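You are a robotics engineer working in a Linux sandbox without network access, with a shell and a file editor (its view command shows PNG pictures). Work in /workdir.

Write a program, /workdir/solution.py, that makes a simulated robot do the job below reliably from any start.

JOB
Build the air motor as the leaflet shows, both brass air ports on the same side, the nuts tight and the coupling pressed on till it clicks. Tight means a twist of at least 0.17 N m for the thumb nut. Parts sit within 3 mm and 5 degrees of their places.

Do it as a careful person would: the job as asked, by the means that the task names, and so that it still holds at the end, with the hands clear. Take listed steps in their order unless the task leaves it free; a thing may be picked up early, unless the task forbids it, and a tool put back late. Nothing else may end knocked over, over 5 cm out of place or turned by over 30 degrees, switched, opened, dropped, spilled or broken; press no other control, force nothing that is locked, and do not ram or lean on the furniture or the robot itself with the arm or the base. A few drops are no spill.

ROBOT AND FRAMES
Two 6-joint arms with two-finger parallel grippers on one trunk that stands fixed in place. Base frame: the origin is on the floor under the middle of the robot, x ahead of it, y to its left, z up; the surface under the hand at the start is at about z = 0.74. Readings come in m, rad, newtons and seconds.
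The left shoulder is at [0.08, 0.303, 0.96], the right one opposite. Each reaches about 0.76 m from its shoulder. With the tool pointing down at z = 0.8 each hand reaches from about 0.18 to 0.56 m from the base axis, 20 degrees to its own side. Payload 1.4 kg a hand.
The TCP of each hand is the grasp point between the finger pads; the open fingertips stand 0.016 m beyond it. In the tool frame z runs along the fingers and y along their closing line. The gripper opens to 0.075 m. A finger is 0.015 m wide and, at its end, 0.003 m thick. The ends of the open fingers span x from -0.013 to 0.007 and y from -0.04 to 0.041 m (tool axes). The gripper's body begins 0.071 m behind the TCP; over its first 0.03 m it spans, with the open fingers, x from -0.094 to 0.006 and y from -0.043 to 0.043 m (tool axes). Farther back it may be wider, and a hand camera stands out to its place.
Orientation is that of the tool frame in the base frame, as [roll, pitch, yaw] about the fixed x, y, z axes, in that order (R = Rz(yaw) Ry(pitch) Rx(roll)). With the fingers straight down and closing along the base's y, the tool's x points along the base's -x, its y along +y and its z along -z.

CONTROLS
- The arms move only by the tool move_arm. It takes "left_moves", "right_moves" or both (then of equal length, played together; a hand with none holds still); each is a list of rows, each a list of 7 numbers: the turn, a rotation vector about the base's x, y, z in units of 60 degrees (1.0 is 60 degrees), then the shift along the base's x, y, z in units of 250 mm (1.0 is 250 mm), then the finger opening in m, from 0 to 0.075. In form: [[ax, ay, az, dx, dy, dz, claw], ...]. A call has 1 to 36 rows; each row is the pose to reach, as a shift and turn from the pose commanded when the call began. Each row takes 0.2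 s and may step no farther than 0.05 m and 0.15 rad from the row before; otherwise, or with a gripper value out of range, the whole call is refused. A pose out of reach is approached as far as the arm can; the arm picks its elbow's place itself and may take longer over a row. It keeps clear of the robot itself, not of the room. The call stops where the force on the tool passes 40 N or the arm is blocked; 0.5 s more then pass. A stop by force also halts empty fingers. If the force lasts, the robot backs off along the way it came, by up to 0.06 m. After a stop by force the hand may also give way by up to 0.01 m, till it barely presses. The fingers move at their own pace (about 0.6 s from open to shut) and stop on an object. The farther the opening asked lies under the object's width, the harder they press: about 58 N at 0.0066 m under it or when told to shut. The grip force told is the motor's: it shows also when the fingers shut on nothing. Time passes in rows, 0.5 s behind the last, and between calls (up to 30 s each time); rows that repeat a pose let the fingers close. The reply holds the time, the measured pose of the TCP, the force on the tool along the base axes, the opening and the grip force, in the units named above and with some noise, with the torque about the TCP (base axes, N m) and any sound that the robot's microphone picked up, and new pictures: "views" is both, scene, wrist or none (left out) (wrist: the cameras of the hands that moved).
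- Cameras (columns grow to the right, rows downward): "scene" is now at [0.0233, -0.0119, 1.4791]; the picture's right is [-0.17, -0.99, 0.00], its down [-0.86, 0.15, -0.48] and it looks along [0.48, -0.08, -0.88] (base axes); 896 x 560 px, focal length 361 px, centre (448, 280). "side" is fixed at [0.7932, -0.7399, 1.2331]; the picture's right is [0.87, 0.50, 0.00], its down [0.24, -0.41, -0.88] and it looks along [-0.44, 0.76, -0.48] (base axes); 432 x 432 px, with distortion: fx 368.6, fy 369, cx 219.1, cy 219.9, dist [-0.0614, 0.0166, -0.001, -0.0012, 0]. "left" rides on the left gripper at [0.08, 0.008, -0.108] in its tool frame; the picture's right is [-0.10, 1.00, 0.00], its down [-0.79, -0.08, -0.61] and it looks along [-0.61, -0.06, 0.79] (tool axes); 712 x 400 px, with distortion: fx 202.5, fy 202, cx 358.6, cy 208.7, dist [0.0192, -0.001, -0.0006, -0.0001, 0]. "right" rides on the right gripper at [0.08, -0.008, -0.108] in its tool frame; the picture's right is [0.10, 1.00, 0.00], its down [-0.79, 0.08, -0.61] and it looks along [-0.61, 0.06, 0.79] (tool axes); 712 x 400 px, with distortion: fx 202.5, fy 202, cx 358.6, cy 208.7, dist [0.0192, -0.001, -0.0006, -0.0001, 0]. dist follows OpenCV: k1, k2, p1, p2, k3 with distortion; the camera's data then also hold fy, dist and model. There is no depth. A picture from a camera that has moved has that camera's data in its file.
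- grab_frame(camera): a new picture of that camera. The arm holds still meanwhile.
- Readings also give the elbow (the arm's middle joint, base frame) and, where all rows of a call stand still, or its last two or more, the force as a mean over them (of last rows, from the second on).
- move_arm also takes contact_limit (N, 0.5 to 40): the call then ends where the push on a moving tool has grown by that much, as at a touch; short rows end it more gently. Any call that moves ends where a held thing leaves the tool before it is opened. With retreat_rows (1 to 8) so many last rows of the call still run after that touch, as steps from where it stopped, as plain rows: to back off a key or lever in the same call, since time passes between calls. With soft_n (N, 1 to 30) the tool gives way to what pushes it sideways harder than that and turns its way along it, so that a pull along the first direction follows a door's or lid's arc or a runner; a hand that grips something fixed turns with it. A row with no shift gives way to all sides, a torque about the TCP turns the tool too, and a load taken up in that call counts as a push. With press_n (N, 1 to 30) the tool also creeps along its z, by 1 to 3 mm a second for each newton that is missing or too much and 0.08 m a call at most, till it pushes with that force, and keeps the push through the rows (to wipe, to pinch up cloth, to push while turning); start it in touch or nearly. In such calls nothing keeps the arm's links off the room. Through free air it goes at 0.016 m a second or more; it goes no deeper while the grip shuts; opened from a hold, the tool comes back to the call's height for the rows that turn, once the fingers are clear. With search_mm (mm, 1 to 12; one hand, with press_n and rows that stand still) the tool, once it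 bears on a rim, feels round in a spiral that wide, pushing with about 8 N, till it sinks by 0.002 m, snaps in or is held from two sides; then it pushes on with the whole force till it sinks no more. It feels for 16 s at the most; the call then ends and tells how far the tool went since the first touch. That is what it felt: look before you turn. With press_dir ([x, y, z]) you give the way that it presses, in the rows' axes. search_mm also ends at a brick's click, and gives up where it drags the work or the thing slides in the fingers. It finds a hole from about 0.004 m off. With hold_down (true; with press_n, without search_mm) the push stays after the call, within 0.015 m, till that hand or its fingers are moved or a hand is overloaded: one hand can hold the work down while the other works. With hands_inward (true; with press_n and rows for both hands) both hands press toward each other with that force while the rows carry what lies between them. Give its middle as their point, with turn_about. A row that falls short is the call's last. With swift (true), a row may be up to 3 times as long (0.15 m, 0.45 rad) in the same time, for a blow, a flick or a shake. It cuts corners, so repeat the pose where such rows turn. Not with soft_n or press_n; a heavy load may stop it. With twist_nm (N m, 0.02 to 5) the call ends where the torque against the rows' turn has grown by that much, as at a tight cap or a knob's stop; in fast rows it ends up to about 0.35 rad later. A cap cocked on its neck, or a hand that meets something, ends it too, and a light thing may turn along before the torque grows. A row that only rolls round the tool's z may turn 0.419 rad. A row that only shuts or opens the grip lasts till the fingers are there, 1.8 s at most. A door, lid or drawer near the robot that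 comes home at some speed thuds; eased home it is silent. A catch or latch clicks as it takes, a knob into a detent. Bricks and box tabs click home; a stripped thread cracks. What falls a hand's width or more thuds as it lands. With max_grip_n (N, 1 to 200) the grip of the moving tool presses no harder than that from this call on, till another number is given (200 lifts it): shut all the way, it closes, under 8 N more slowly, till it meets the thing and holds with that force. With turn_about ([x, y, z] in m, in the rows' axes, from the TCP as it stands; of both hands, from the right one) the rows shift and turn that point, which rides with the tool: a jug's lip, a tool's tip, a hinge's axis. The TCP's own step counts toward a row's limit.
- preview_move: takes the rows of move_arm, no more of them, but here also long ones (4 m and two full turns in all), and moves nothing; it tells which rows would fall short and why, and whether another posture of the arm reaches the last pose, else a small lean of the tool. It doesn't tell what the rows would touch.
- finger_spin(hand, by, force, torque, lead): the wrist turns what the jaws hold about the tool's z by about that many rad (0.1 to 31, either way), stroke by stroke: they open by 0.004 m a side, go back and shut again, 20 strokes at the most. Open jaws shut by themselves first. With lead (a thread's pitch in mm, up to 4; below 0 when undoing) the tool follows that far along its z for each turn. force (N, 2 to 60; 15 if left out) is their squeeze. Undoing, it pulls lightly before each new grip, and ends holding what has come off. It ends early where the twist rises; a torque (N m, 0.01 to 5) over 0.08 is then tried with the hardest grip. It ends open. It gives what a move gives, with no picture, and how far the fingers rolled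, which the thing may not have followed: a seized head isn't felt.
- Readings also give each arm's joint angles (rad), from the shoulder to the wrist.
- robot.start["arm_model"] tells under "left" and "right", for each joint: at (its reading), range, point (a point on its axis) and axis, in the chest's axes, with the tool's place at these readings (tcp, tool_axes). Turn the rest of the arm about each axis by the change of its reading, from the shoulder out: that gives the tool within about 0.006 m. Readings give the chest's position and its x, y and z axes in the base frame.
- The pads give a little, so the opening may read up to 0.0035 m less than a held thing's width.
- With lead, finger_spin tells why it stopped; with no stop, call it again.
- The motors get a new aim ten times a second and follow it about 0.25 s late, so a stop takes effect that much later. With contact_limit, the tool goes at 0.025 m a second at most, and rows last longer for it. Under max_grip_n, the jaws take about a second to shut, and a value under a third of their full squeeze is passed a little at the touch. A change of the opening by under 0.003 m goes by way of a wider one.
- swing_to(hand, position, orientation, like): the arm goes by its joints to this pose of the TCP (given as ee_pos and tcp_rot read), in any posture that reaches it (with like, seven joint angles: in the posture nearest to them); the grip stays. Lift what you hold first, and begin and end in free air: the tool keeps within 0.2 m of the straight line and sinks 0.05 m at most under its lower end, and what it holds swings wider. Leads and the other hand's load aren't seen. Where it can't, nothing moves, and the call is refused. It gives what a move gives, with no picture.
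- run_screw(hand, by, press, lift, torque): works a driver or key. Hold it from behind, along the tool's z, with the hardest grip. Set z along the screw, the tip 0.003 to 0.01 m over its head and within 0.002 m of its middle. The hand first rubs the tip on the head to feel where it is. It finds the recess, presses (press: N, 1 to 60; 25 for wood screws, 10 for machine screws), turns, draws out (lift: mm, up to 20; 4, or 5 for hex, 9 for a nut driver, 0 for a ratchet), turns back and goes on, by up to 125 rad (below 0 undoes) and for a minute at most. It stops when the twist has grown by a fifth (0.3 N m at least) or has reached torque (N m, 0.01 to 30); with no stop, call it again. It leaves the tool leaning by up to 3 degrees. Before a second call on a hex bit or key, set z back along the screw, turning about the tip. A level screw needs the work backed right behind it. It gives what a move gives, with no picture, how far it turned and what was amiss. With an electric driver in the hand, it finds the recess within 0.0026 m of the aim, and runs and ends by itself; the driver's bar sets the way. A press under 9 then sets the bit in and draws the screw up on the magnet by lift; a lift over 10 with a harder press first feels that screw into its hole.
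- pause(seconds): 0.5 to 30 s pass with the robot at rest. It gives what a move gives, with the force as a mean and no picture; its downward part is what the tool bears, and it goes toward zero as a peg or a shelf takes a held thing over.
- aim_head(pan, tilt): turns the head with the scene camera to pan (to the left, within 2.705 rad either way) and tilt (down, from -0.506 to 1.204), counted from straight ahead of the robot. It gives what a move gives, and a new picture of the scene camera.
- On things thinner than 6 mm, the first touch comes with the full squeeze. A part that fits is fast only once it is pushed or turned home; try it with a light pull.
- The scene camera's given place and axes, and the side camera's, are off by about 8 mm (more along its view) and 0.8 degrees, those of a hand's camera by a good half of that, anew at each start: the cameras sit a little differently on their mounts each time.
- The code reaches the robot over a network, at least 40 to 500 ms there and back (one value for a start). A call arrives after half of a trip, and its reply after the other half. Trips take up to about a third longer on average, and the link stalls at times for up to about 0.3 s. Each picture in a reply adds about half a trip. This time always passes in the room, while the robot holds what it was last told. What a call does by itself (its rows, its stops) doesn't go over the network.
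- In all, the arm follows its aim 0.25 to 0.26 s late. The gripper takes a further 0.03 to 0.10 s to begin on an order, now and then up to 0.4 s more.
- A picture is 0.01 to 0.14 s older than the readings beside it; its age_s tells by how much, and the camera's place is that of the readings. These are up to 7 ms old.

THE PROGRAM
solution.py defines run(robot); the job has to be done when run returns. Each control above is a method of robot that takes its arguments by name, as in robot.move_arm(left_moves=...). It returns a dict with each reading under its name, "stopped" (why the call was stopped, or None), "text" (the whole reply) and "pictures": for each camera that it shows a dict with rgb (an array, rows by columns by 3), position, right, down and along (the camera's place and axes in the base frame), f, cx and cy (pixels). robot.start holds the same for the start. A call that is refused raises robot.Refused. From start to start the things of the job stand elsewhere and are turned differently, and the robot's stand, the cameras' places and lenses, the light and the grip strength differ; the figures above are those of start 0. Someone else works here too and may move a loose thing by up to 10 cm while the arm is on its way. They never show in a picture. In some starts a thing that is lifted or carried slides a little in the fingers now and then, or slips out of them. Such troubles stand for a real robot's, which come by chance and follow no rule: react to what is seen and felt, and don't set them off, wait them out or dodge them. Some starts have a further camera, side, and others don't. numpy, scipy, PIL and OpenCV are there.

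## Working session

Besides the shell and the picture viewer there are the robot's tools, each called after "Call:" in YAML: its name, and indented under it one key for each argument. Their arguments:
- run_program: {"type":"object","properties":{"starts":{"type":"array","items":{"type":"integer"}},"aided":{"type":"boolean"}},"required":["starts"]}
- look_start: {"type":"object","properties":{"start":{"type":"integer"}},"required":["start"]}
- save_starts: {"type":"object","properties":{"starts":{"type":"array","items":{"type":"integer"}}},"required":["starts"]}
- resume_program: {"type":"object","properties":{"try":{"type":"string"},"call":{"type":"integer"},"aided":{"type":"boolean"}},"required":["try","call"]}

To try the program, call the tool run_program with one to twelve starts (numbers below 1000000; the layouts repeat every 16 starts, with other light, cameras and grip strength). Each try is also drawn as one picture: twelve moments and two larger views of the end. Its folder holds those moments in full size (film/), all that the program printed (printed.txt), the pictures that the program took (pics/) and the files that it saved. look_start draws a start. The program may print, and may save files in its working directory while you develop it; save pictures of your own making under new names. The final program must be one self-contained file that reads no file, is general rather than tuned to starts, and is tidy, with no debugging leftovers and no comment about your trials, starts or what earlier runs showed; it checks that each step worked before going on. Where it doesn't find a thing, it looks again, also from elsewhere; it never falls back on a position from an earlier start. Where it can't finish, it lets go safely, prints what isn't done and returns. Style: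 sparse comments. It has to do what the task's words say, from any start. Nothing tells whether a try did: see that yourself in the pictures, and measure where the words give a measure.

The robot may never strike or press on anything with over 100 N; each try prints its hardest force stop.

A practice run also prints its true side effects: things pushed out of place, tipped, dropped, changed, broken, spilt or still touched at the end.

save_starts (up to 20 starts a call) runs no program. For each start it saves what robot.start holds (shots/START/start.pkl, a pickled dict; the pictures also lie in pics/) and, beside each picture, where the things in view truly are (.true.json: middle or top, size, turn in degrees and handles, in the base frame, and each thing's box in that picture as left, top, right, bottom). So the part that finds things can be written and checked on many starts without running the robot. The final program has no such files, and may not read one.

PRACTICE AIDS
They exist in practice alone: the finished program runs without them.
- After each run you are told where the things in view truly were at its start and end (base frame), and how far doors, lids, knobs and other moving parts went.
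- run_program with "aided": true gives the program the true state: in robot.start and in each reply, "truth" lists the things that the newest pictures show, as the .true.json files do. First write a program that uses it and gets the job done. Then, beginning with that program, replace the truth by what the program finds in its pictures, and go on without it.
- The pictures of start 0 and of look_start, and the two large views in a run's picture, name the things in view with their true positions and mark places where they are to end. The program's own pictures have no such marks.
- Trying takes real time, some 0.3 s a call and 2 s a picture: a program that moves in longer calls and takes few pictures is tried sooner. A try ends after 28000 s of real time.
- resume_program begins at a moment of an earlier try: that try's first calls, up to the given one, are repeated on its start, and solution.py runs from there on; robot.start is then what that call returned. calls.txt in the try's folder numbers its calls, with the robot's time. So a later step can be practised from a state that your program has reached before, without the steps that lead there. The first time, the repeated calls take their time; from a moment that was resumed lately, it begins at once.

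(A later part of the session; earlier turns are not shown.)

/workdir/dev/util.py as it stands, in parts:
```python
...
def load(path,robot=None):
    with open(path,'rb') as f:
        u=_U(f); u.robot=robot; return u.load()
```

```bash
cd /workdir; cat src/c_vision*; cat src/d_filter*
```

```text
# ---------------------------------------------------------------- pictures

HUES = {"green": (-128, 30, 0.12), "yellow": (-78, 20, 0.22), "orange": (-40, 20, 0.2),
        "red": (-3, 20, 0.2), "blue": (127, 28, 0.36)}


class View:
    """One picture, taken by the camera frame `camera`."""

    def __init__(self, picture, camera):
        self.camera, self.rgb = camera, picture["rgb"]
        self.f = np.array([picture["f"], picture.get("fy", picture["f"])])
        self.c = np.array([picture["cx"], picture["cy"]]) - 0.4
        self.k = np.array(picture.get("dist", np.zeros(5)), float)
        self.size = np.array(self.rgb.shape[1::-1])
        ycc = cv2.cvtColor(self.rgb, cv2.COLOR_RGB2YCrCb).astype(np.float32) * np.float32([1, 1.3, 1.3])
        self.image = cv2.GaussianBlur(ycc, (0, 0), 0.5)
        self.maps = {}

    def pixels(self, C):
        p = np.clip(C[..., :2] / np.maximum(C[..., 2:], 1e-3), -3, 3)
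        x, y = p[..., 0], p[..., 1]
        r = x * x + y * y
        k1, k2, p1, p2, _ = self.k
        g = 1 + k1 * r + k2 * r * r
        return self.c + self.f * np.stack([x * g + 2 * p1 * x * y + p2 * (r + 2 * x * x),
                                           y * g + p1 * (r + 2 * y * y) + 2 * p2 * x * y], -1)

    def project(self, P):
        return self.pixels(apply(inv(self.camera.pose()), P))

    def within(self, uv, border=3):
        return (uv > border).all(-1) & (uv < self.size - 1 - border).all(-1)

    def on_plane(self, uv, z):
        """Where the rays of these pixels meet the level z."""
        uv = np.asarray(uv, float)
        ray = np.concatenate([(uv - self.c) / self.f, np.ones(uv.shape[:-1] + (1,))], -1)
        for _ in range(4):
            ray[..., :2] += (uv - self.pixels(ray)) / self.f
        T = self.camera.pose()
        ray = ray @ T[:3, :3].T
        return T[:3, 3] + ray * ((z - T[2, 3]) / np.minimum(ray[..., 2:], -1e-3))

    def sample(self, image, uv, how=cv2.INTER_LINEAR):
        uv = np.atleast_2d(uv).astype(np.float32)
        return cv2.remap(image, uv[..., 0], uv[..., 1], how, borderMode=cv2.BORDER_REPLICATE)

    def colour(self, name):
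        """How much each pixel looks like that material, judged against the bench's own colour."""
        if not self.maps:
            log = np.log(cv2.GaussianBlur(self.rgb.astype(np.float32), (0, 0), 0.6) + 10)
            tone = np.dstack([log[..., 0] - log[..., 1], log[..., 2] - log[..., 1], log[..., 1]])
            uv = np.mgrid[4:self.size[0]:6, 4:self.size[1]:6].reshape(2, -1).T
            P, t = self.on_plane(uv, TABLE), tone[uv[:, 1], uv[:, 0]]
            t = t[(P[:, 0] > 0.2) & (P[:, 0] < 0.75) & (np.abs(P[:, 1]) < 0.55) & (t[:, 2] > np.log(60))]
            t = t[(t[:, 1] - t[:, 0] < 0.6) & (t[:, 1] - t[:, 0] > np.quantile(t[:, 1] - t[:, 0], 0.7) - 0.08)] \
                if len(t) > 50 else t
            bench = np.median(t, 0) if len(t) > 50 else np.array([-0.1, 0.14, np.log(140)])
            a, b, light = np.moveaxis(tone - bench.astype(np.float32), 2, 0)
            self.tone = a, b, light
            hue, strength = np.degrees(np.arctan2(b + 0.13, a - 0.1)), np.hypot(b + 0.13, a - 0.1)
            for key, (middle, width, least) in HUES.items():
                self.maps[key] = (ramp(np.abs(wrap(hue - middle, 360)), width * 1.2, width * 0.7)
                                  * ramp(strength, least * 0.7, least * 1.3))
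            plain = ramp(sum(self.maps.values()), 0.6, 0.1)
            grey = ramp(a - b, 0.06, 0.15) * plain
            self.maps["brass"] = ramp(np.abs(wrap(hue + 72, 360)), 36, 26) * ramp(strength, 0.13, 0.25)
            self.maps["bench"] = ramp(a - b, 0.16, 0.1)
            self.maps["dark"] = ramp(light, -0.55, -0.85) * plain
            self.maps["white"] = grey * ramp(light, 0.08, 0.25)
            self.maps["grey"] = grey * (1 - self.maps["dark"])
            self.maps["metal"] = self.maps["grey"] * (1 - 0.7 * self.maps["white"])
        return self.maps[name].astype(np.float32)

    def responses(self):
        """Edge strength for eight directions of the edge's normal, blurred for the coarse search."""
        if not hasattr(self, "oriented"):
            image = cv2.GaussianBlur(self.image, (0, 0), 0.7)
            gx, gy = cv2.Sobel(image, -1, 1, 0, scale=1 / 8), cv2.Sobel(image, -1, 0, 1, scale=1 / 8)
            xx, xy, yy = ((u * v) @ np.ones(3, np.float32) for u, v in ((gx, gx), (gx, gy), (gy, gy)))
            maps = []
            for a in np.arange(8) * np.pi / 4:
                m = np.maximum(np.float32(np.cos(a)) * (xx - yy) + np.float32(2 * np.sin(a)) * xy, 0) / (xx + yy + 9)
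                m = m * m
                maps.append(cv2.GaussianBlur(m - 0.5 * cv2.blur(m, (13, 13)), (0, 0), 0.9))
            self.oriented = np.pad(np.array(maps), ((0, 0), (PAD, PAD), (PAD, PAD)))
        return self.oriented

    def edges_near(self, uv, normal, sigma):
        """Offset along the normal, and strength, of the likeliest edge at each point."""
        reach = np.ceil(2.5 * sigma + 1)
        t = np.arange(-reach - 0.5, reach + 0.51, 0.5)
        line, along = uv[:, None] + normal[:, None] * t[:, None], (normal[:, ::-1] * [1, -1])[:, None]
        profile = sum(self.sample(self.image, line + k * along, cv2.INTER_CUBIC) for k in (-0.8, 0, 0.8)) / 3
        g = norm(profile[:, 2:] - profile[:, :-2])
        t, mid = t[2:-2], g[:, 1:-1]
        score = ((mid >= g[:, :-2]) & (mid > g[:, 2:])) * np.sqrt(mid) * np.exp(-0.5 * (t / sigma) ** 2)
        k, i = score.argmax(1), np.arange(len(uv))
        a, b, c = g[i, k], g[i, k + 1], g[i, k + 2]
        offset = t[k] + np.clip(0.25 * (a - c) / np.minimum(a - 2 * b + c, -1e-6), -0.3, 0.3)
        return offset, np.where(score.max(1) > 0, b, 0)


PAD = 64


class Outline:
    """The edge points of a body that one view shows, with the body's expected pose rel in that view."""

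    def __init__(self, view, body, others, where=None):
        self.view, self.body, shape = view, body, body.shape
        camera, T = view.camera.pose(), body.pose() if where is None else where
        self.rel, eye = inv(camera) @ T, apply(inv(T), camera[:3, 3])
        e = shape.edges(eye)
        if isinstance(shape, Shape):
            e = e[~shape.blocks(e[:, 10:], eye)]
        total = e[:, 9].sum() + 1e-9
        C = apply(self.rel, e[:, :3])
        e = e[(C[:, 2] > 0.02) & view.within(view.pixels(C))]
        for other in others:
            if other is not body and len(e):
                U = inv(other.pose()) @ T
                a, b = apply(U, shape.middle) - other.shape.middle, apply(U, eye) - other.shape.middle
                nearest = a + (b - a) * np.clip(a @ (a - b) / ((b - a) @ (b - a)), 0, 1)
                if norm(nearest) < shape.span + other.shape.span:
                    e = e[~other.shape.blocks(apply(U, e[:, 10:]), apply(U, eye))]
        self.P, self.tangent, self.out, self.weight = e[:, :3], e[:, 3:6], e[:, 6:9], e[:, 9]
        self.seen = self.weight.sum() / total
        self.size = self.linear(self.rel)[3].sum() if len(e) else 0

    def linear(self, rel):
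        """Pixels, edge normals, their change with the body's pose, and weights."""
        C = apply(rel, self.P)
        uv = self.view.pixels(C)
        D = (self.view.pixels(C[:, None] + 1e-5 * rel[:3, :3].T) - uv[:, None]) / 1e-5
        t = np.einsum("nji,nj->ni", D, self.tangent)
        normal = unit(t[:, ::-1] * [1, -1])
        g = np.einsum("nji,ni->nj", D, normal)
        sign = np.where((g * self.out).sum(1) < 0, -1, 1)[:, None]
        weight = self.weight * np.minimum(1, norm(t) * 0.8 * MM) * self.view.within(uv)
        return uv, normal * sign, np.c_[g, np.cross(self.P, g)] * sign, weight

    def measure(self, rel, sigma):
        """Information matrix and vector on the pose at rel, and the share of edges found there."""
        uv, normal, J, weight = self.linear(rel)
        offset, strength = self.view.edges_near(uv, normal, sigma)
        clear = strength ** 2 / (strength ** 2 + 20)
        share = (weight * clear / (1 + (offset / 0.9) ** 4)).sum() / (weight.sum() + 1e-9)
        w = weight * clear / (1 + (offset / (0.6 * sigma)) ** 2) ** 1.5 / 0.8 ** 2
        # Blur makes a thing look a little fatter or thinner; that unknown is taken out.
        J = np.c_[J, self.weight >= 1]
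        H, b = J.T @ (J * w[:, None]), J.T @ (w * offset)
        k = H[:6, 6] / (H[6, 6] + 1 / 0.2 ** 2)
        return H[:6, :6] - np.outer(k, H[6, :6]), b[:6] - k * b[6], share

    def settle(self, rel, prior, sigmas):
        """The best pose near rel, given the inverse covariance around the expected pose."""
        for sigma in sigmas:
            H, b, share = self.measure(rel, sigma)
            rel = nudge(rel, np.linalg.solve(H + prior, b - prior @ twist(self.rel, rel)))
        return rel, share

    def tint(self, rel, reach=0):
        """How well the body's colour fills its outline, for each shift up to reach pixels."""
        shape = self.body.shape
        if shape.colour is None:
            return np.zeros((2 * reach + 1, 2 * reach + 1), np.float32)
        polygons = [self.view.pixels(apply(rel, blob)) for blob in shape.blobs]
        uv = np.vstack(polygons)
        lo = np.clip(uv.min(0) - 6, 0, self.view.size - 2).astype(int)
        hi = np.clip(uv.max(0) + 7, lo + 1, self.view.size).astype(int)
        mask = np.zeros((hi - lo)[::-1], np.uint8)
        for p in polygons:
            cv2.fillConvexPoly(mask, cv2.convexHull(np.round((p - lo) * 8).astype(np.int32)), 1, shift=3)
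        ring = cv2.dilate(mask, np.ones((9, 9), np.uint8)) - cv2.dilate(mask, np.ones((3, 3), np.uint8))
        kernel = mask / (mask.sum() + 1.0) - 0.7 * ring / (ring.sum() + 1.0)
        area = np.pad(self.view.colour(shape.colour), reach)[lo[1]:hi[1] + 2 * reach, lo[0]:hi[0] + 2 * reach]
        return cv2.matchTemplate(area, kernel.astype(np.float32), cv2.TM_CCORR)

    def search(self, cov, keep=3):
        """Likely poses within the covariance, as (score, pose), by sliding the outline over the picture."""
        uv, normal, J, weight = self.linear(self.rel)
        centre = np.average(self.P, 0, weight + 1e-9)
        at = self.view.pixels(apply(self.rel, centre))
        G = np.array([self.view.pixels(apply(nudge(self.rel, d), centre)) - at for d in np.eye(6) * 1e-5]).T / 1e-5
        S = G @ cov @ G.T + 0.3 * np.eye(2)
        K = cov @ G.T @ np.linalg.inv(S)
        root = np.linalg.cholesky(cov - K @ G @ cov + 1e-12 * np.eye(6))
        size, ways = np.linalg.eigh((J @ root).T @ (J @ root * weight[:, None]) / (weight.sum() + 1e-9))
        steps = [np.linspace(-2, 2, 2 * n + 1) * (n > 0)
                 for n in np.minimum(np.sqrt(np.maximum(size, 0)) * 2 / 1.6, [0, 0, 0, 1, 2, 5]).astype(int)]
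        trials = np.array(np.meshgrid(*steps)).reshape(6, -1).T
        trials = trials[np.argsort(norm(trials))[:45]]
        reach = int(np.clip(3 * np.sqrt(np.linalg.eigvalsh(S)[1]), 2, PAD - 1))
        shifts = np.moveaxis(np.mgrid[-reach:reach + 1, -reach:reach + 1][::-1], 0, 2)
        ground = 0.5 * self.tint(self.rel, reach) - 0.012 * np.einsum("...i,ij,...j", shifts, np.linalg.inv(S), shifts)
        pick = np.searchsorted(np.cumsum(weight), (np.arange(110) + 0.5) / 110 * weight.sum())
        pick = np.minimum(pick, len(weight) - 1)
        ways_of = np.round(np.arctan2(normal[pick, 1], normal[pick, 0]) / (np.pi / 8)).astype(int) % 8
        maps, found = self.view.responses(), []
        for trial in trials:
            d = root @ ways @ trial
            p = self.view.pixels(apply(nudge(self.rel, d), self.P[pick]))
            p = np.round(np.clip(p, 0, self.view.size - 1)).astype(int) + PAD - reach
            score = sum(maps[k, y:y + 2 * reach + 1, x:x + 2 * reach + 1] for k, (x, y) in zip(ways_of, p))
            score = 1.6 * score / len(pick) + ground - 0.008 * trial @ trial
            i = np.unravel_index(score.argmax(), score.shape)
            found.append((score[i], d, shifts[i]))
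        best = []
        for score, d, shift in sorted(found, key=lambda f: -f[0])[:keep]:
            move = K @ shift
            for _ in range(2):
                move += K @ (at + shift - self.view.pixels(apply(nudge(self.rel, d + move), centre)))
            best.append((score, nudge(self.rel, d + move)))
        return best


# ---------------------------------------------------------------- the filter

class Filter:
    """Covariance P over all unknowns; x is the correction that is not yet taken into them."""

    def __init__(self):
        self.x, self.P, self.frames = np.zeros(0), np.zeros((0, 0)), []

    def add(self, frame, sd):
        n = len(self.x)
        self.x = np.pad(self.x, (0, len(sd)))
        self.P = np.pad(self.P, (0, len(sd)))
        self.P[n:, n:] = np.diag(np.square(sd))
        self.frames.append(frame)
        return slice(n, n + len(sd))

    def solve(self, terms):
        """Sets x from terms (A, H, z) with H A x = z, and returns the covariance that would follow."""
        if not terms:
            self.x[:] = 0
            return self.P
        A, z = np.vstack([t[0] for t in terms]), np.concatenate([t[2] for t in terms])
        HA = np.vstack([t[1] @ t[0] for t in terms])
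        gain = self.P @ A.T @ np.linalg.inv(np.eye(len(z)) + HA @ self.P @ A.T)
        self.x = gain @ z
        P = self.P - gain @ HA @ self.P
        return (P + P.T) / 2

    def commit(self, terms):
        self.P = self.solve(terms)
        for frame in self.frames:
            frame.commit()
        self.x[:] = 0

    def between(self, a, b):
        """Pose of b in a's frame, and its change with the unknowns."""
        rel = inv(a.pose()) @ b.pose()
        return rel, b.jacobian() - adjoint(inv(rel)) @ a.jacobian()

    def constrain(self, a, b, error, sd):
        """Takes in that error(pose of b in a's frame) is zero, to within sd."""
        rel, A = self.between(a, b)
        e = np.atleast_1d(error(rel))
        D = np.array([np.atleast_1d(error(nudge(rel, d))) - e for d in np.eye(6) * 1e-6]).T / 1e-6
        H = np.diag(1 / np.square(np.broadcast_to(sd, e.shape)))
        self.commit([(D @ A, H, -H @ e)])


class Frame:
    """An uncertain pose relative to a parent frame."""

    def __init__(self, filt, parent, rel, sd, shape=None, name=""):
        self.filter, self.parent, self.rel, self.shape, self.name = filt, parent, rel, shape, name
        self.i = filt.add(self, sd)

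    def local(self):
        return nudge(self.rel, self.filter.x[self.i])

    def commit(self):
        self.rel = self.local()

    def pose(self):
        return self.local() if self.parent is None else self.parent.pose() @ self.local()

    def jacobian(self):
        J = np.zeros((6, len(self.filter.x)))
        if self.parent is not None:
            J = adjoint(inv(self.local())) @ self.parent.jacobian()
        J[:, self.i] += np.eye(6)
        return J

    def loosen(self, sd, axes=None):
        """Adds uncertainty, given in the body's own axes or in those of the world pose `axes`."""
        self.filter.P[self.i, self.i] += self.variance(sd, axes)

    def variance(self, sd, axes=None):
        A = np.eye(6) if axes is None else adjoint(inv(self.pose()) @ axes)
        return A @ np.diag(np.square(sd)) @ A.T

    def turn(self, R, about=np.zeros(3)):
        T, P = pose(R, about - R @ about), self.filter.P
        A = adjoint(inv(T))
        P[self.i] = A @ P[self.i]
        P[:, self.i] = P[:, self.i] @ A.T
        self.rel = self.rel @ T

    def rides_on(self, other):
        return self is other or isinstance(self.parent, Frame) and self.parent.rides_on(other)

    def reset(self, parent, rel, sd):
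        self.parent, self.rel = parent, rel
        self.filter.P[self.i] = self.filter.P[:, self.i] = 0
        self.loosen(sd)

    def attach(self, parent):
        """Hands the frame to another parent without moving it."""
        rel, A = self.filter.between(parent, self)
        P = self.filter.P
        P[self.i] = A @ P
        P[:, self.i] = P @ A.T
        self.parent, self.rel = parent, rel


def rigid(T):
    u, _, v = np.linalg.svd(T[:3, :3])
    return pose(u @ v, T[:3, 3])


def told_pose(picture):
    return rigid(pose(np.array([picture[k] for k in ("right", "down", "along")]).T, picture["position"]))


def read_pose(reply, side):
    return pose(Rotation.from_euler("xyz", reply[side + "_tcp_rot"]).as_matrix(), reply[side + "_ee_pos"])
```

```bash
cd /workdir; cat dev/t_survey.py; cat dev/par.sh; echo; cut -c1-260 w/sv0.txt | head -130; ls /tmp/sh_* 2>/dev/null
```

```text
# passive replay of recorded surveys: python3 dev/t_survey.py [-v] RUN ...
exec(open('/workdir/dev/fake.py').read().split("def upgrade")[0])
V='-v' in sys.argv; EV=[]; SH=[]
def note(*w):
    EV.append(' '.join(map(str,w)))
    if V: print('   ',EV[-1][:230])
def rd(p): d=json.load(open(p+'.json')); d['rgb']=cv2.imread(p+'.png')[...,::-1].copy(); return d
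_fit=Scene.fit
def spyfit(s,view,wanted=(),extra=3):
    found=_fit(s,view,wanted,extra); side=getattr(view.camera.parent,'side','head')[0]
    note('look',side,' '.join('%s%s %.2f/%.2f/%.0f'%(t.name[:4],'*'*(t in wanted),m.share,m.tint,m.surprise) for t,m in found.items()),'MISS' if set(wanted)-set(found) else '',*[t.name for t in wanted if t not in found])
    if side=='h' and not hasattr(s,'hy'): s.hy={t.name:heading(t.pose()) for t in s.things}
    if side!='h': SH.extend((t.name,t in wanted,m.share) for t,m in found.items())
    return found
Scene.fit=spyfit
def one(run):
    EV.clear(); n=run.split('start')[-1]; START=pickle.load(open('shots/%s/start.pkl'%n,'rb'))
    TR=[t for c in('scene','side','left','right') for f in glob.glob('shots/%s/pics/000_%s.true.json'%(n,c)) for t in json.load(open(f))['things']]
    P=[p[:-4] for p in sorted(glob.glob('runs/'+run+'/pics/*.png'),key=lambda p:int(os.path.basename(p).split('_')[0])) if not os.path.basename(p).startswith('000')]
    k=next(i for i,p in enumerate(P) if not p.endswith('scene')); heads=P[:k]; P=P[k:]; k=next((i for i,p in enumerate(P) if p.endswith('scene')),14); P=P[:k]
    MOUNT={s:inv(read_pose(START,s))@told_pose(START['pictures'][s]) for s in SHOULDER}
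    R=Spy(); R.start=START; R.r={k:v for k,v in START.items() if k.startswith(('left_','right_'))}
    job=Job(R); R.job=job; job.holding=False; hi=[0]
    def aim_head(**kw): hi[0]+=1; return {'pictures':{'scene':rd(heads[hi[0]-1 if hi[0]<=len(heads) else 0])}}
    R.aim_head=aim_head; used=set(); INFO={p:(p.split('_')[-1],told_pose(json.load(open(p+'.json')))) for p in P}
    def peek(point,turn=0.0):
        def cost(p):
            C=apply(inv(INFO[p][1]),point); return norm(C)+0.5*max(0,abs(C[0]/C[2])-0.15)+9*(C[2]<0)+0.1*(p in used)+0.002*P.index(p)
        p=min(P,key=cost)
        if p in used or cost(p)>0.36: note('NOPIC')
        used.add(p); arm=job.left if INFO[p][0]=='left' else job.right; T=INFO[p][1]@inv(MOUNT[arm.side]); r=dict(R.r)
        r[arm.side+'_ee_pos']=T[:3,3]; r[arm.side+'_tcp_rot']=Rotation.from_matrix(T[:3,:3]).as_euler('xyz'); r[arm.side+'_finger_gap']=0.06; arm.tool.read(r); arm.tool.forget(0.5); park(arm.other)
        arm.view=lambda:View(rd(p),arm.camera); return arm
    job.peek=peek
    def park(a):
        r=dict(R.r); r[a.side+'_ee_pos']=a.home[:3,3]; r[a.side+'_tcp_rot']=Rotation.from_matrix(a.home[:3,:3]).as_euler('xyz'); a.tool.read(r)
    for a in job.arms: a.park=lambda a=a:park(a)
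    t0=time.time(); res='ok'
    try: job.survey(0)
    except Trouble as e: res='TROUBLE %s'%e
    E=[];Y={};HY={};Z=[]
    for t in job.scene.things:
        L=[x for x in TR if x['name'].split()[-1]==t.name and 'rack' not in t.name]
        if not L: continue
        c=apply(t.pose(),[0,-0.0015*(t.name in('base','cylinder')),t.shape.height/2]); x=min(L,key=lambda x:norm(c-x['centre']))
        if norm(c-x['centre'])>0.035: continue
        E.append((c-x['centre'],t.name))
        if t.name in('base','cylinder','plate'):
            Y[t.name]=wrap(heading(t.pose())-x['yaw']*DEG,t.shape.period if t.name=='plate' else 2*np.pi)/DEG; HY[t.name]=wrap(job.scene.hy.get(t.name,x['yaw']*DEG)-x['yaw']*DEG,np.pi)/DEG
    D=np.array([e for e,_ in E]); D[:,:2]-=np.median(D[:,:2],0); i=norm(D).argmax()
    print('%-13s %s %2.0fs worst %s %.1f rms %.1f headyaw %s yaw %s'%(run,res,time.time()-t0,E[i][1][:4],norm(D[i])*1e3,np.sqrt((norm(D)**2).mean())*1e3,np.round(list(HY.values())).astype(int),np.round(list(Y.values())).astype(int)),
          'bz',[round(float(l.split()[3].strip('],'))-740) for l in EV if l.startswith('  bearing')],
          *['%s:%d'%(k,c) for k in('FOUND','MISS','NOPIC') for c in [sum(k in l for l in EV)] if c],flush=True)
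for run in sys.argv[1:]:
    if run!='-v': one(run)
pickle.dump(SH,open('/tmp/sh_%d.pkl'%os.getpid(),'wb'))
#!/bin/bash
# par.sh script listfile out
export OMP_NUM_THREADS=1 OPENBLAS_NUM_THREADS=1
python3 $1 $(awk 'NR%2' $2) > $3.1 2>&1 & python3 $1 $(awk 'NR%2==0' $2) > $3.2 2>&1; wait; cat $3.1 $3.2 | sort > $3

033_start16   ok 21s worst roto 2.9 rms 1.7 headyaw [0 0 0] yaw [0 0 1] bz [25, 25] MISS:2
033_start18   ok 21s worst cyli 1.4 rms 0.8 headyaw [ 1 -1  0] yaw [ 0 -1  0] bz [26, 26]
033_start19   ok 19s worst roto 2.4 rms 1.5 headyaw [0 0 0] yaw [0 0 0] bz [24, 22] MISS:1
033_start20   TROUBLE the bearing is not to be seen 17s worst bear 22.2 rms 6.4 headyaw [ 0  0 -1] yaw [0 0 0] bz [] MISS:4 NOPIC:1
033_start21   ok 22s worst cyli 3.5 rms 2.2 headyaw [ 0  0 -1] yaw [-1  0 -1] bz [26, 16] MISS:1
033_start23   ok 19s worst coup 2.0 rms 1.0 headyaw [-1 -1 -1] yaw [0 0 0] bz [26, 17] MISS:1
033_start26   ok 20s worst nut 4.8 rms 2.5 headyaw [ 0 -1 -1] yaw [ 0 -1 -1] bz [26, 15]
033_start27   ok 25s worst bear 12.8 rms 4.0 headyaw [0 1 1] yaw [-1  0  0] bz [27, 18] FOUND:1 MISS:3
033_start30   ok 18s worst roto 1.0 rms 0.7 headyaw [ 0  0 -1] yaw [ 0  0 -1] bz [26, 26] MISS:1 NOPIC:1
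033_start31   ok 17s worst bear 22.2 rms 6.2 headyaw [1 0 0] yaw [1 0 0] bz [25, 6] MISS:2
037_start32   ok 23s worst roto 3.3 rms 1.7 headyaw [-1  0  0] yaw [0 1 1] bz [26, 26] FOUND:1 MISS:2
037_start33   ok 21s worst bear 4.4 rms 2.4 headyaw [0 1 1] yaw [0 0 0] bz [28, 22] NOPIC:9
037_start34   ok 18s worst nut 1.9 rms 1.1 headyaw [0 0 1] yaw [0 0 0] bz [26, 26] MISS:1
037_start36   ok 22s worst coup 2.8 rms 1.6 headyaw [1 1 0] yaw [0 0 0] bz [25, 25] MISS:1 NOPIC:1
037_start38   ok 19s worst base 4.0 rms 2.2 headyaw [0 0 1] yaw [0 0 0] bz [26, 16] MISS:1
037_start40   ok 18s worst base 2.3 rms 1.2 headyaw [ 0 -1  0] yaw [0 0 0] bz [26, 26]
037_start41   TROUBLE the bearing is not to be seen 23s worst bear 3.6 rms 1.7 headyaw [ 0 -1  0] yaw [0 0 0] bz [26] MISS:3
037_start42   ok 20s worst nut 1.5 rms 0.8 headyaw [1 0 0] yaw [0 0 0] bz [26, 15]
037_start43   ok 23s worst coup 2.5 rms 1.3 headyaw [-1 -1 -1] yaw [-1  0  0] bz [16, 16] MISS:1
037_start44   ok 22s worst roto 2.2 rms 1.6 headyaw [-1  0 -1] yaw [-1  0 -1] bz [25, 26] MISS:1
037_start45   TROUBLE the bearing is not to be seen 27s worst bear 4.6 rms 1.7 headyaw [0 0 0] yaw [0 0 0] bz [21] MISS:2
037_start46   ok 24s worst vane 3.4 rms 1.9 headyaw [1 0 0] yaw [0 0 0] bz [26, 26] MISS:1 NOPIC:1
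038_start49   ok 24s worst plat 3.2 rms 1.5 headyaw [0 0 1] yaw [0 0 1] bz [26, 22]
038_start50   ok 24s worst vane 2.0 rms 1.2 headyaw [1 0 0] yaw [0 0 0] bz [25, 26]
038_start51   ok 23s worst plat 2.3 rms 1.5 headyaw [0 0 0] yaw [0 0 0] bz [27, 21]
038_start52   TROUBLE the cylinder is not to be seen 18s worst bear 7.8 rms 3.2 headyaw [ 0  0 -1] yaw [ 0  0 -1] bz [] MISS:2
038_start53   ok 24s worst bear 7.6 rms 2.2 headyaw [0 0 0] yaw [0 0 0] bz [11, 13] MISS:1
038_start54   ok 22s worst base 3.8 rms 2.3 headyaw [1 1 1] yaw [0 1 0] bz [25, 15] MISS:2
038_start55   ok 26s worst coup 2.0 rms 1.0 headyaw [0 0 0] yaw [0 0 0] bz [26, 15]
038_start56   ok 24s worst base 1.7 rms 0.9 headyaw [ 0 -1  0] yaw [ 0 -1  0] bz [25, 26] MISS:2
038_start57   ok 21s worst bear 2.3 rms 1.0 headyaw [1 1 1] yaw [1 1 1] bz [26, 15]
038_start58   TROUBLE the plate is not to be seen 17s worst bear 20.2 rms 6.0 headyaw [ 0 -1  0] yaw [ 0 -1 -1] bz [] MISS:3 NOPIC:1
038_start59   ok 23s worst coup 3.4 rms 1.6 headyaw [0 0 0] yaw [-1  0  0] bz [14, 17] MISS:2
038_start63   ok 18s worst cyli 1.3 rms 0.9 headyaw [1 0 0] yaw [1 0 0] bz [25, 21]
039_start53   ok 19s worst bear 2.3 rms 1.3 headyaw [0 0 0] yaw [0 0 0] bz [26, 13]
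039_start54   ok 20s worst base 3.6 rms 2.1 headyaw [1 1 1] yaw [0 1 0] bz [25, 16] MISS:2
039_start56   ok 22s worst base 2.2 rms 1.1 headyaw [0 0 0] yaw [0 0 1] bz [26, 26]
039_start59   ok 23s worst coup 2.0 rms 0.9 headyaw [0 0 0] yaw [0 0 0] bz [15, 16] MISS:2 NOPIC:1
039_start64   ok 20s worst roto 1.8 rms 1.0 headyaw [-1  0  0] yaw [0 0 0] bz [25, 26] MISS:1
039_start65   ok 21s worst plat 1.9 rms 1.0 headyaw [1 1 1] yaw [0 0 1] bz [27, 22]
039_start66   ok 22s worst cyli 3.1 rms 1.5 headyaw [ 0 -1  0] yaw [ 0 -1 -1] bz [26, 26]
039_start67   ok 24s worst roto 1.9 rms 1.2 headyaw [1 1 0] yaw [0 1 0] bz [26, 22]
039_start71   ok 25s worst coup 2.0 rms 1.1 headyaw [-1 -1  0] yaw [-1 -1  0] bz [25, 16] MISS:1 NOPIC:1
039_start74   ok 21s worst nut 4.5 rms 2.4 headyaw [-1 -1 -1] yaw [ 0 -1 -1] bz [26, 16]
039_start76   ok 22s worst roto 1.7 rms 1.0 headyaw [0 1 0] yaw [0 0 0] bz [26, 25] MISS:1
039_start77   ok 26s worst roto 2.1 rms 1.3 headyaw [-1 -1 -1] yaw [0 0 0] bz [22, 16] MISS:2 NOPIC:1
040_start208  ok 18s worst roto 2.2 rms 1.2 headyaw [-1  0  0] yaw [0 0 0] bz [26, 25] MISS:1
040_start209  ok 21s worst bear 9.9 rms 3.3 headyaw [0 0 0] yaw [0 0 0] bz [25, 15]
040_start210  ok 20s worst cyli 1.6 rms 1.0 headyaw [ 0 -1  0] yaw [0 0 0] bz [26, 26] MISS:1
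040_start211  ok 22s worst roto 5.5 rms 3.1 headyaw [-1 -1 -1] yaw [ 0  0 -1] bz [26, 22] MISS:1 NOPIC:1
040_start212  ok 24s worst coup 2.4 rms 1.5 headyaw [ 0 13  0] yaw [ 0 12  0] bz [26, 26] MISS:2 NOPIC:1
040_start213  ok 19s worst coup 1.5 rms 1.0 headyaw [0 0 0] yaw [0 0 0] bz [26, 16]
040_start214  ok 19s worst base 2.3 rms 1.5 headyaw [0 0 0] yaw [0 0 0] bz [26, 16] MISS:1
040_start215  ok 19s worst coup 3.4 rms 1.9 headyaw [-1  0  0] yaw [-1 -1  0] bz [26, 16] MISS:1
040_start216  ok 29s worst base 2.4 rms 1.5 headyaw [ 0 -1  0] yaw [ 0 -1  0] bz [24, 25] MISS:2 NOPIC:1
040_start217  ok 21s worst bear 1.8 rms 0.8 headyaw [1 1 1] yaw [1 1 1] bz [26, 14]
040_start218  ok 28s worst cyli 2.0 rms 1.2 headyaw [1 1 1] yaw [1 0 0] bz [26, 14]
040_start219  ok 44s worst bear 6.5 rms 2.2 headyaw [0 0 1] yaw [-1  0  0] bz [16, 11] FOUND:1 MISS:4 NOPIC:3
044_start212  ok 20s worst coup 1.7 rms 0.9 headyaw [0 0 0] yaw [0 0 0] bz [25, 26] MISS:1 NOPIC:1
/tmp/sh_18458.pkl
/tmp/sh_18461.pkl
```

```bash
cd /workdir; python3 - <<'E'
import pickle,glob,numpy as np,collections
S=[x for f in glob.glob('/tmp/sh_*.pkl') for x in pickle.load(open(f,'rb'))]
D=collections.defaultdict(list)
for n,w,s in S: D[n,w].append(s)
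for k in sorted(D): print(k,len(D[k]),np.round(np.quantile(D[k],[0,.02,.05,.1,.25,.5,.9]),2))
E
export OMP_NUM_THREADS=1; python3 dev/t_survey.py -v 033_start20 033_start31 > /tmp/a1.txt 2>&1 & python3 dev/t_survey.py -v 038_start52 038_start58 > /tmp/a2.txt 2>&1; wait; cat /tmp/a1.txt /tmp/a2.txt
```

```text
('base', False) 254 [0.55 0.69 0.71 0.78 0.83 0.86 0.91]
('base', True) 72 [0.56 0.59 0.62 0.64 0.71 0.75 0.85]
('bearing', False) 859 [0.43 0.48 0.55 0.61 0.69 0.74 0.85]
('bearing', True) 221 [0.43 0.59 0.64 0.67 0.72 0.75 0.81]
('bearing rack', False) 172 [0.64 0.67 0.71 0.76 0.8  0.84 0.92]
('bearing rack', True) 116 [0.69 0.74 0.78 0.8  0.82 0.85 0.93]
('coupling', False) 254 [0.57 0.72 0.74 0.78 0.83 0.87 0.91]
('coupling', True) 23 [0.81 0.82 0.83 0.84 0.85 0.87 0.9 ]
('cylinder', False) 220 [0.53 0.67 0.73 0.77 0.84 0.89 0.94]
('cylinder', True) 70 [0.53 0.59 0.66 0.74 0.81 0.86 0.92]
('nut', False) 421 [0.64 0.75 0.79 0.82 0.85 0.88 0.92]
('nut', True) 77 [0.77 0.79 0.82 0.83 0.87 0.89 0.92]
('plate', False) 149 [0.5  0.54 0.66 0.75 0.83 0.87 0.93]
('plate', True) 36 [0.63 0.67 0.73 0.76 0.79 0.83 0.88]
('rotor', False) 227 [0.49 0.57 0.63 0.68 0.73 0.79 0.87]
('rotor', True) 64 [0.42 0.56 0.57 0.65 0.71 0.75 0.79]
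('vane', False) 195 [0.76 0.79 0.81 0.85 0.88 0.91 0.96]
('vane', True) 232 [0.72 0.82 0.84 0.87 0.91 0.93 0.96]
('vane rack', False) 93 [0.58 0.62 0.64 0.65 0.72 0.79 0.91]
('vane rack', True) 58 [0.45 0.46 0.47 0.49 0.63 0.7  0.83]
    look h cyli* 0.91/0.72/0 plat* 0.88/0.86/0 bear* 0.79/0.56/0 base* 0.79/0.73/0 nut* 0.77/0.67/0 coup* 0.85/0.43/0 nut* 0.86/0.76/0 roto* 0.83/0.48/0 vane* 0.85/0.36/0 bear* 0.93/0.62/0 MISS bearing
    look l cyli* 0.58/0.94/6 plat 0.83/0.87/4 bear 0.72/0.37/2 nut 0.83/0.87/4 base 0.77/0.40/11 
    look r base 0.69/0.51/1 plat 0.71/0.84/4 vane 0.65/0.37/1 bear 0.67/0.54/3 MISS nut
    look r plat 0.85/0.93/2 bear 0.71/0.21/2 nut* 0.85/0.87/1 base 0.85/0.52/1 bear 0.63/0.37/1 vane 0.72/0.30/3 
    NOPIC
    look r bear 0.74/0.21/1 base 0.83/0.51/0 bear 0.55/0.55/1 vane* 0.67/0.37/1 vane 0.88/0.65/1 vane 0.91/0.61/0 
    look r vane* 0.88/0.66/0 vane* 0.91/0.61/0 vane* 0.94/0.59/0 vane* 0.93/0.60/1 
    look r plat 0.88/0.90/1 nut* 0.83/0.87/0 cyli 0.84/0.68/2 base 0.76/0.50/0 bear 0.66/0.03/0 
    look l base* 0.63/0.65/3 nut 0.79/0.85/3 vane 0.62/0.35/3 vane 0.81/0.56/1 vane 0.79/0.42/0 vane 0.79/0.42/0 
      FLIP base -71.59600319619867
    look l bear 0.64/0.47/2 base 0.85/0.45/1 bear* 0.82/0.34/3 vane 0.91/0.64/1 
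    look l bear* 0.83/0.34/0 
    look l cyli 0.82/0.92/1 plat 0.85/0.92/1 roto* 0.69/0.23/0 coup 0.80/0.64/0 base 0.83/0.43/1 bear 0.71/0.32/0 
    look l roto* 0.70/0.23/0 
    look l bear 0.65/0.45/4 coup 0.81/0.63/2 roto 0.74/0.41/2 bear 0.89/0.44/4 
    look l  MISS bearing
    look l bear 0.71/0.45/0 coup 0.83/0.62/0 roto 0.72/0.32/1 bear 0.81/0.35/2 
    look l  MISS bearing
033_start20   TROUBLE the bearing is not to be seen 21s worst bear 22.2 rms 6.4 headyaw [ 0  0 -1] yaw [0 0 0] bz [] MISS:4 NOPIC:1
    look h cyli* 0.92/0.79/0 plat* 0.92/0.89/0 bear* 0.82/0.57/0 base* 0.89/0.74/0 nut* 0.83/0.75/0 roto* 0.78/0.43/0 coup* 0.91/0.52/0 nut* 0.90/0.72/0 vane* 0.81/0.42/0 bear* 0.89/0.59/0 MISS bearing
    look l cyli* 0.86/0.88/2 bear 0.84/0.40/1 coup 0.84/0.68/1 roto 0.83/0.25/0 bear 0.88/0.39/1 
    look l cyli* 0.86/0.85/1 plat 0.87/0.94/1 roto 0.80/0.28/0 bear 0.79/0.24/0 base 0.88/0.42/3 bear 0.81/0.36/1 
    look r nut* 0.90/0.87/1 base 0.86/0.51/1 vane 0.98/0.73/5 
    look r base 0.87/0.42/1 bear 0.84/0.31/0 coup 0.91/0.68/1 nut 0.90/0.82/0 bear 0.67/0.47/10 vane* 0.83/0.19/2 
    look r vane* 0.84/0.69/0 vane* 0.95/0.65/0 vane* 0.97/0.65/0 vane* 0.96/0.64/1 
    look r plat 0.93/0.91/1 cyli 0.90/0.88/0 nut* 0.89/0.86/0 base 0.92/0.38/2 nut 0.92/0.74/1 bear 0.83/0.13/0 
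    look l base* 0.68/0.49/5 nut 0.87/0.89/0 
    look l bear 0.70/0.43/0 nut 0.86/0.81/0 base 0.87/0.47/1 bear* 0.81/0.26/2 
    look l bear* 0.81/0.26/0 
    look l bear 0.74/0.45/1 base 0.85/0.40/2 nut 0.87/0.75/0 bear 0.84/0.53/1 
    look l bear* 0.76/0.45/0 
    look l bear 0.71/0.54/1 coup 0.80/0.48/1 bear 0.79/0.50/1 
    look l bear* 0.74/0.54/0 
      bearing [523.5, 242.5, 765.0] yaw -0.0 lean 0.8
    look l roto 0.88/0.21/1 bear 0.81/0.24/3 
    look l  MISS bearing
    look l bear 0.65/0.42/1 bear 0.50/0.56/5 bear 0.79/0.22/2 
    look l bear* 0.83/0.50/7 
      bearing [543.3, 307.7, 745.8] yaw -1.1 lean 27.2
033_start31   ok 18s worst bear 22.2 rms 6.2 headyaw [1 0 0] yaw [1 0 0] bz [25, 6] MISS:2
    look h cyli* 0.96/0.66/0 plat* 0.90/0.88/0 bear* 0.87/0.58/0 bear* 0.86/0.57/0 base* 0.90/0.68/0 nut* 0.90/0.70/0 coup* 0.91/0.56/0 nut* 0.85/0.76/0 roto* 0.89/0.27/0 vane* 0.81/0.37/0 bear* 0.93/0.62/0 
    look l  MISS cylinder
    look l  MISS cylinder
038_start52   TROUBLE the cylinder is not to be seen 17s worst bear 7.8 rms 3.2 headyaw [ 0  0 -1] yaw [ 0  0 -1] bz [] MISS:2
    look h cyli* 0.87/0.65/1 plat* 0.85/0.83/0 bear* 0.69/0.58/0 base* 0.87/0.69/1 coup* 0.89/0.43/0 nut* 0.87/0.58/0 roto* 0.77/0.45/0 nut* 0.87/0.58/0 vane* 0.81/0.36/0 bear* 0.86/0.27/1 MISS bearing
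    look l cyli* 0.53/0.84/5 bear 0.86/0.44/2 plat 0.87/0.91/0 base 0.93/0.45/4 coup 0.89/0.63/0 
    look r nut* 0.91/0.87/1 nut 0.80/0.74/0 vane 0.91/0.22/3 vane 0.85/0.51/1 vane 0.95/0.01/0 vane 0.88/0.34/0 
    look l bear 0.83/0.32/0 base* 0.72/0.50/2 nut 0.90/0.84/2 coup 0.80/0.65/2 cyli 0.88/0.94/2 roto 0.84/0.31/2 
    look l nut 0.87/0.89/1 nut 0.90/0.81/1 vane* 0.61/0.19/2 vane 0.94/0.72/0 vane 0.89/0.69/0 vane 0.87/0.57/0 
    look l vane* 0.93/0.72/0 vane* 0.89/0.68/0 vane* 0.87/0.56/0 vane* 0.93/0.40/0 
    look l nut 0.87/0.85/1 MISS plate
    NOPIC
    look l  MISS plate
038_start58   TROUBLE the plate is not to be seen 13s worst bear 20.2 rms 6.0 headyaw [ 0 -1  0] yaw [ 0 -1 -1] bz [] MISS:3 NOPIC:1
```

```bash
cd /workdir; sed -n 1,224p src/b_shapes*
```

```text
# ---------------------------------------------------------------- edge models (sizes in mm)

def hull(discs, step=1.2):
    """Evenly spaced points and normals on the convex hull of discs (x, y, r)."""
    d = np.array(discs, float)
    a = (np.arange(721) + 0.5) * np.pi / 360
    N = np.c_[np.cos(a), np.sin(a)]
    k = (N @ d[:, :2].T + d[:, 2]).argmax(1)
    P = d[k, :2] + N * d[k, 2:]
    s = np.r_[0, np.cumsum(norm(np.diff(P, axis=0)))]
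    n = max(12, int(s[-1] / step))
    t = (np.arange(n) + 0.5) * s[-1] / n
    P, N = (np.c_[np.interp(t, s, A[:, 0]), np.interp(t, s, A[:, 1])] for A in (P, N))
    return P, unit(N)


def disc(r, x=0, y=0):
    return [(x, y, r)]


def box(x0, x1, y0, y1, r=0.2):
    return [(x, y, r) for x in (x0 + r, x1 - r) for y in (y0 + r, y1 - r)]


class Solid:
    def blocks(self, P, eye):
        """Which of the lines from the points P to the eye pass through this solid."""
        d = eye - P
        length = norm(d)
        d = d / length[:, None] + 1e-9
        a, b = (self.low - P) / d, (self.high - P) / d
        t0 = np.maximum(np.minimum(a, b).max(1), 0.8 * MM)
        t1 = np.minimum(np.maximum(a, b).min(1), length - 0.03)
        hit = t1 > t0
        if hit.any():
            t0, t1 = t0[hit, None], t1[hit, None]
            t = t0 + (t1 - t0) * np.linspace(0, 1, int((t1 - t0).max() / (1.5 * MM)) + 2)
            hit[hit] = self.inside(P[hit, None] + d[hit, None] * t[..., None]).any(1)
        return hit


class Shape(Solid):
    """Upright prisms (outline, bottom, top, edge radius) less holes, with painted rings and upright edges."""
    CELL = 0.25
    QUADRANTS = np.array([(-1, -1), (-1, 1), (1, -1), (1, 1)])

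    def __init__(self, colour, solids, holes=(), rings=(), creases=(), lumps=(), period=0.0, step=1.2):
        self.colour, self.solids, self.period = colour, solids, period
        filled = [*solids, *lumps]
        rim = np.vstack([hull(p[0])[0] for p in filled])
        self.levels = np.unique([z for p in (*filled, *holes) for z in p[1:3]])
        self.low = np.r_[rim.min(0) - 1.5, self.levels[0]] * MM
        self.high = np.r_[rim.max(0) + 1.5, self.levels[-1]] * MM
        self.height, self.radius = self.high[2], norm(rim).max() * MM
        self.middle = np.array([0, 0, np.mean(max(solids, key=lambda p: p[0][0][2])[1:3]) * MM])
        self.span = np.hypot(self.radius, max(self.middle[2], self.height - self.middle[2]))
        nx, ny = ((self.high - self.low)[:2] / MM / self.CELL).astype(int) + 1
        self.grid = np.zeros((len(self.levels) + 1, ny, nx), np.uint8)
        for value, group in ((1, filled), (0, holes)):
            for discs, z0, z1, _ in group:
                polygon = np.round((hull(discs, 0.3)[0] - self.low[:2] / MM) / self.CELL * 16).astype(np.int32)
                for i in np.nonzero((self.levels[:-1] >= z0) & (self.levels[1:] <= z1))[0]:
                    cv2.fillPoly(self.grid[i + 1], [polygon], value, shift=4)
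        self.core = np.array([cv2.erode(g, np.ones((3, 3), np.uint8)) for g in self.grid])
        self.blobs = [np.array([[x, y, z] for x, y in hull(p[0], 4)[0] for z in p[1:3]]) * MM for p in solids]
        self.skin = np.vstack([self.surface(*p[:3], 2.6 * step) for p in filled]) * MM
        self.corners = self.skin[ConvexHull(self.skin).vertices]

        # Rows: point, normals of the two faces, edge radius, kind (0 hollow, 1 proud, 2 painted).
        rows = []
        for discs, z0, z1, radius in (*solids, *holes):
            P, N = hull(discs, step)
            N = np.c_[N, np.zeros(len(P))]
            for z in (z0, z1):
                X = np.c_[P, np.full(len(P), z)]
                full = np.array([self.inside((X + 0.5 * a * N + 0.3 * b * UP) * MM, self.grid)
                                 for a, b in self.QUADRANTS]).T
                count, away = full.sum(1), -(full @ self.QUADRANTS)
                rows.append(np.c_[X * MM, N * away[:, :1], UP * away[:, 1:], (count == 1) * radius * MM,
                                  count == 1][count % 2 == 1])
        for discs, z in rings:
            rows.append([[x * MM, y * MM, z * MM, *n, 0, *UP, 0, 2] for (x, y), n in zip(*hull(discs, step))])
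        for (x, y), z0, z1, a, b in creases:
            rows.append([[x * MM, y * MM, z * MM, *a, 0, *b, 0, 0.3 * MM, 1] for z in np.arange(z0 + 1, z1, 2.4)])
        self.rims = np.vstack(rows)

    @staticmethod
    def surface(discs, z0, z1, step):
        rim = hull(discs, step)[0]
        middle = rim.mean(0)
        wall = [np.c_[rim, np.full(len(rim), z)] for z in np.linspace(z0, z1, int((z1 - z0) / (1.5 * step)) + 2)]
        top = [np.c_[middle + k * (rim[::2] - middle), np.full(len(rim[::2]), z1)] for k in (0.35, 0.7)]
        return np.vstack(wall + top)

    def inside(self, P, grid=None):
        grid = self.core if grid is None else grid
        ix, iy = (np.clip(((P[..., k] - self.low[k]) / (MM * self.CELL) + 0.5).astype(int), 0, grid.shape[2 - k] - 1)
                  for k in (0, 1))
        return grid[np.searchsorted(self.levels, P[..., 2] / MM), iy, ix] > 0

    def edges(self, eye):
        """Rows of point, tangent, outward normal and weight for the edges that face the eye."""
        X, A, B, radius, kind = np.split(self.rims, [3, 6, 9, 10], axis=1)
        a, b = (((eye - X) * N).sum(1, keepdims=True) for N in (A, B))
        contour = (kind == 1) & (a * b < 0)
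        facing = np.where(kind == 1, (a > 0) | (b > 0), (b > 0) & ((a > 0) | (kind == 2)))
        out = unit(np.where(contour, A * np.abs(b) + B * np.abs(a), A + B))
        weight = facing * np.where(contour | (kind == 2), 1, np.where(kind == 1, 0.35, 0.15))
        rows = [np.hstack([X + radius * (out - A - B), np.cross(A, B), out, weight, X + 0.1 * MM * out])]
        for discs, z0, z1, _ in self.solids:
            d = np.array(discs, float)
            e = eye[:2] / MM - d[:, :2]
            if (norm(e) < d[:, 2] + 2).any():
                continue
            z = np.linspace(z0 + 1, z1 - 1, max(2, round((z1 - z0) / 1.7)))
            for sign in (-1, 1):
                angle = np.arctan2(e[:, 1], e[:, 0]) + sign * np.arccos(d[:, 2] / norm(e))
                k = (sign * wrap(angle - angle[0])).argmax() if len(d) == 1 else self.outermost(d, angle, eye)
                n = np.array([np.cos(angle[k]), np.sin(angle[k]), 0])
                Q = (np.r_[d[k, :2], 0] + d[k, 2] * n + np.outer(z, UP)) * MM
                real = self.inside(Q - 0.4 * MM * n, self.grid) & ~self.inside(Q + 0.5 * MM * n, self.grid)
                rows.append(np.c_[Q, np.tile(np.r_[UP, n], (len(z), 1)), real, Q + 0.1 * MM * n])
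        rows = np.vstack(rows)
        return rows[rows[:, 9] > 0]

    @staticmethod
    def outermost(discs, angle, eye):
        N = np.c_[np.cos(angle), np.sin(angle)]
        return (N @ discs[:, :2].T + discs[:, 2] - (N @ eye[:2] / MM)[:, None]).max(1).argmin()


def block(xs, ys, zs):
    return [(x, y, z) for x in xs for y in ys for z in zs]


class Gripper(Solid):
    """The hand in its tool frame. Finger points are (x, distance from the pad's plane, z)."""
    INNER = np.array([(6, 0, 16), (-5.8, 0.1, 15.8), (-23.9, 0.3, -6), (-49.3, 2.3, -35), (-70, 3, -58)]) * MM
    OUTER = np.array([(6, 2.9, 16), (7.2, 7, -12.2), (8.8, 18.4, -43.6), (7, 27, -58)]) * MM
    SECTIONS = [block((-6, 6), (0, 3), [16]), block((-29, 7.2), (0, 7), [-12]), block((-52, 8.5), (1, 17), [-38]),
                block((-74, 8.5), (2, 27), [-58]), block((-90, 8.5), (2, 27), [-70])]
    FINGER = [np.array(a + b) * MM for a, b in zip(SECTIONS, SECTIONS[1:])]
    BODY = [np.array(b) * MM for b in (block((-94, 7), (-48, 48), (-66, -101)), block((-84, -4), (-40, 40), (-101, -215)),
                                       np.array(block((-13, 13), (-23, 23), (2, -25))) @ ry(37.7 * DEG) + [80, 0, -108],
                                       block((0, 75), (-16, 16), (-108, -135)))]
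    FACES = [np.unique(ConvexHull(piece).equations.round(6), axis=0) for piece in FINGER + BODY]
    colour, middle, span = None, np.array([-0.04, 0, -0.07]), 0.13
    low, high = np.array([-0.097, -0.07, -0.17]), np.array([0.012, 0.07, 0.018])

    def __init__(self):
        self.gap = 0.075

    @classmethod
    def pieces(cls, gap):
        return [(p + [0, gap / 2, 0]) * [1, s, 1] for p in cls.FINGER for s in (-1, 1)] + cls.BODY

    @classmethod
    def distance(cls, P, gap, fingers=True):
        """How near the points, given in the tool frame, come to the hand."""
        P = P[(np.abs(P - [0, 0, -0.1]) < [0.125, 0.095, 0.145]).all(1)]
        if not len(P):
            return 0.03
        Q = np.c_[P[:, 0], np.abs(P[:, 1]) - gap / 2, P[:, 2]]
        return min(0.03, *(((Q if i < len(cls.FINGER) else P) @ f[:, :3].T + f[:, 3]).max(1).min()
                           for i, f in enumerate(cls.FACES) if fingers or i >= len(cls.FINGER)))

    def inside(self, P):
        x, y, z = P[..., 0], np.abs(P[..., 1]) - self.gap / 2, P[..., 2]
        back = np.interp(-z, -self.INNER[1:, 2], self.INNER[1:, 0])
        front, thick = (np.interp(-z, -self.OUTER[:, 2], self.OUTER[:, k]) for k in (0, 1))
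        finger = (z < 0.017) & (x > back - MM) & (x < front + MM) & (y > -0.8 * MM) & (y < thick + MM)
        body = (z < -0.056) & (y < np.maximum(0.029, 0.047 - self.gap / 2)) & ((z > -0.105) | (y < 0.035 - self.gap / 2))
        return finger | body

    def edges(self, eye):
        rows = []
        for sign in (-1, 1):
            for line, out in ((self.INNER, -1), (self.OUTER, 1), (np.array([self.INNER[0], self.OUTER[0]]), 0)):
                line = line * [1, sign, 1] + [0, sign * self.gap / 2, 0]
                normal = np.array([0, sign * out, 1 - abs(out)])
                if out < 0 and sign * eye[1] > self.gap / 2 - 0.006:
                    continue
                for a, b in zip(line, line[1:]):
                    for t in np.linspace(0.15, 0.85, int(np.clip(norm(b - a) / (1.5 * MM), 2, 10))):
                        p = a + t * (b - a)
                        if p[2] > (-0.045 if out > 0 else -0.022):
                            rows.append([*p, *unit(b - a), *normal, 1 if out else 3, *p])
        return np.array(rows)


ROTOR = [(disc(4.9), 0, 9, 0.8), (disc(18), 9, 48.2, 0.5), (disc(4.9), 48.2, 77.2, 1)]


def rotor_shape():
    ways = [np.array(u) for u in ((1, 0), (0, 1), (-1, 0), (0, -1))]
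    slots = [box(7, 20, -1.8, 1.8), box(-20, -7, -1.8, 1.8), box(-1.8, 1.8, 7, 20), box(-1.8, 1.8, -20, -7)]
    creases = [(17.9 * u + 1.8 * s * u[::-1], 9, 48.2, u, -s * u[::-1]) for u in ways for s in (-1, 1)]
    return Shape("metal", ROTOR, [(s, 9, 48.2, 0.3) for s in slots], creases=creases, period=np.pi / 2)


LEMON = [(0, 0, 27), (32, 0, 8), (-32, 0, 8)]
STUDS = (-32, 32)
SHAPES = {
    "base": Shape("metal", [(LEMON, 0, 16, 0.6), *((disc(2.9, x), 16, 82, 0.8) for x in STUDS)],
                  [(disc(13.15), 8, 16, 0.5), (disc(6), 0, 8, 0.3)], lumps=[(box(-5, 5, -30, -26), 3, 13, 0)],
                  period=2 * np.pi),
    "cylinder": Shape("green", [(LEMON, 0, 40, 0.6)],
                      [(disc(20.6, 0, 2), 0, 40, 0.5), *((disc(3.45, x), 0, 40, 0.5) for x in STUDS)],
                      lumps=[(box(-6, 6, -30, -26), 14, 26, 0)], period=2 * np.pi),
    "plate": Shape("dark", [(LEMON, 0, 14, 0.6)],
                   [(disc(13.05), 6, 14, 0.5), (disc(5.7), 0, 6, 0.3), *((disc(3.65, x), 0, 14, 0.5) for x in STUDS)],
                   period=np.pi),
    "rotor": rotor_shape(),
    "lying rotor": Shape("metal", ROTOR),
    "nut": Shape("yellow", [(disc(6.9), 0, 14.2, 0.5), (disc(12.1), 14.2, 26, 0.6)], [(disc(3.1), 0, 26, 0.5)]),
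    "coupling": Shape("blue", [(disc(10.9), 0, 24.4, 0.6), (disc(7.5), 24.4, 32, 0.6)]),
    "bearing": Shape("red", [(disc(12.8), 0, 8, 0.6)], [(disc(5.4), 0, 8, 0.6)], rings=[(disc(7.1), 8), (disc(11.9), 8)]),
    "vane": Shape("orange", [(box(-5.45, 5.45, -1.5, 1.5, 0.4), 0, 39, 0.4)], period=np.pi),
    "vane rack": Shape("white", [(box(-20, 20, -86, 86, 0.5), 0, 6, 0.5), (box(-11, 11, -72, 72, 0.5), 6, 18, 0.3)],
                       step=2.5, period=np.pi),
    "bearing rack": Shape("white", [(box(-25, 25, -85, 85, 0.5), 0, 16, 0.5)], [(disc(6, 0, 55), 4, 16, 0.3)],
                          lumps=[(disc(r, 0, y), z0, z1, 0) for y in (-5, -55) for r, z0, z1 in ((6, 16, 26), (4, 26, 32))],
                          step=2.5, period=2 * np.pi),
}
```

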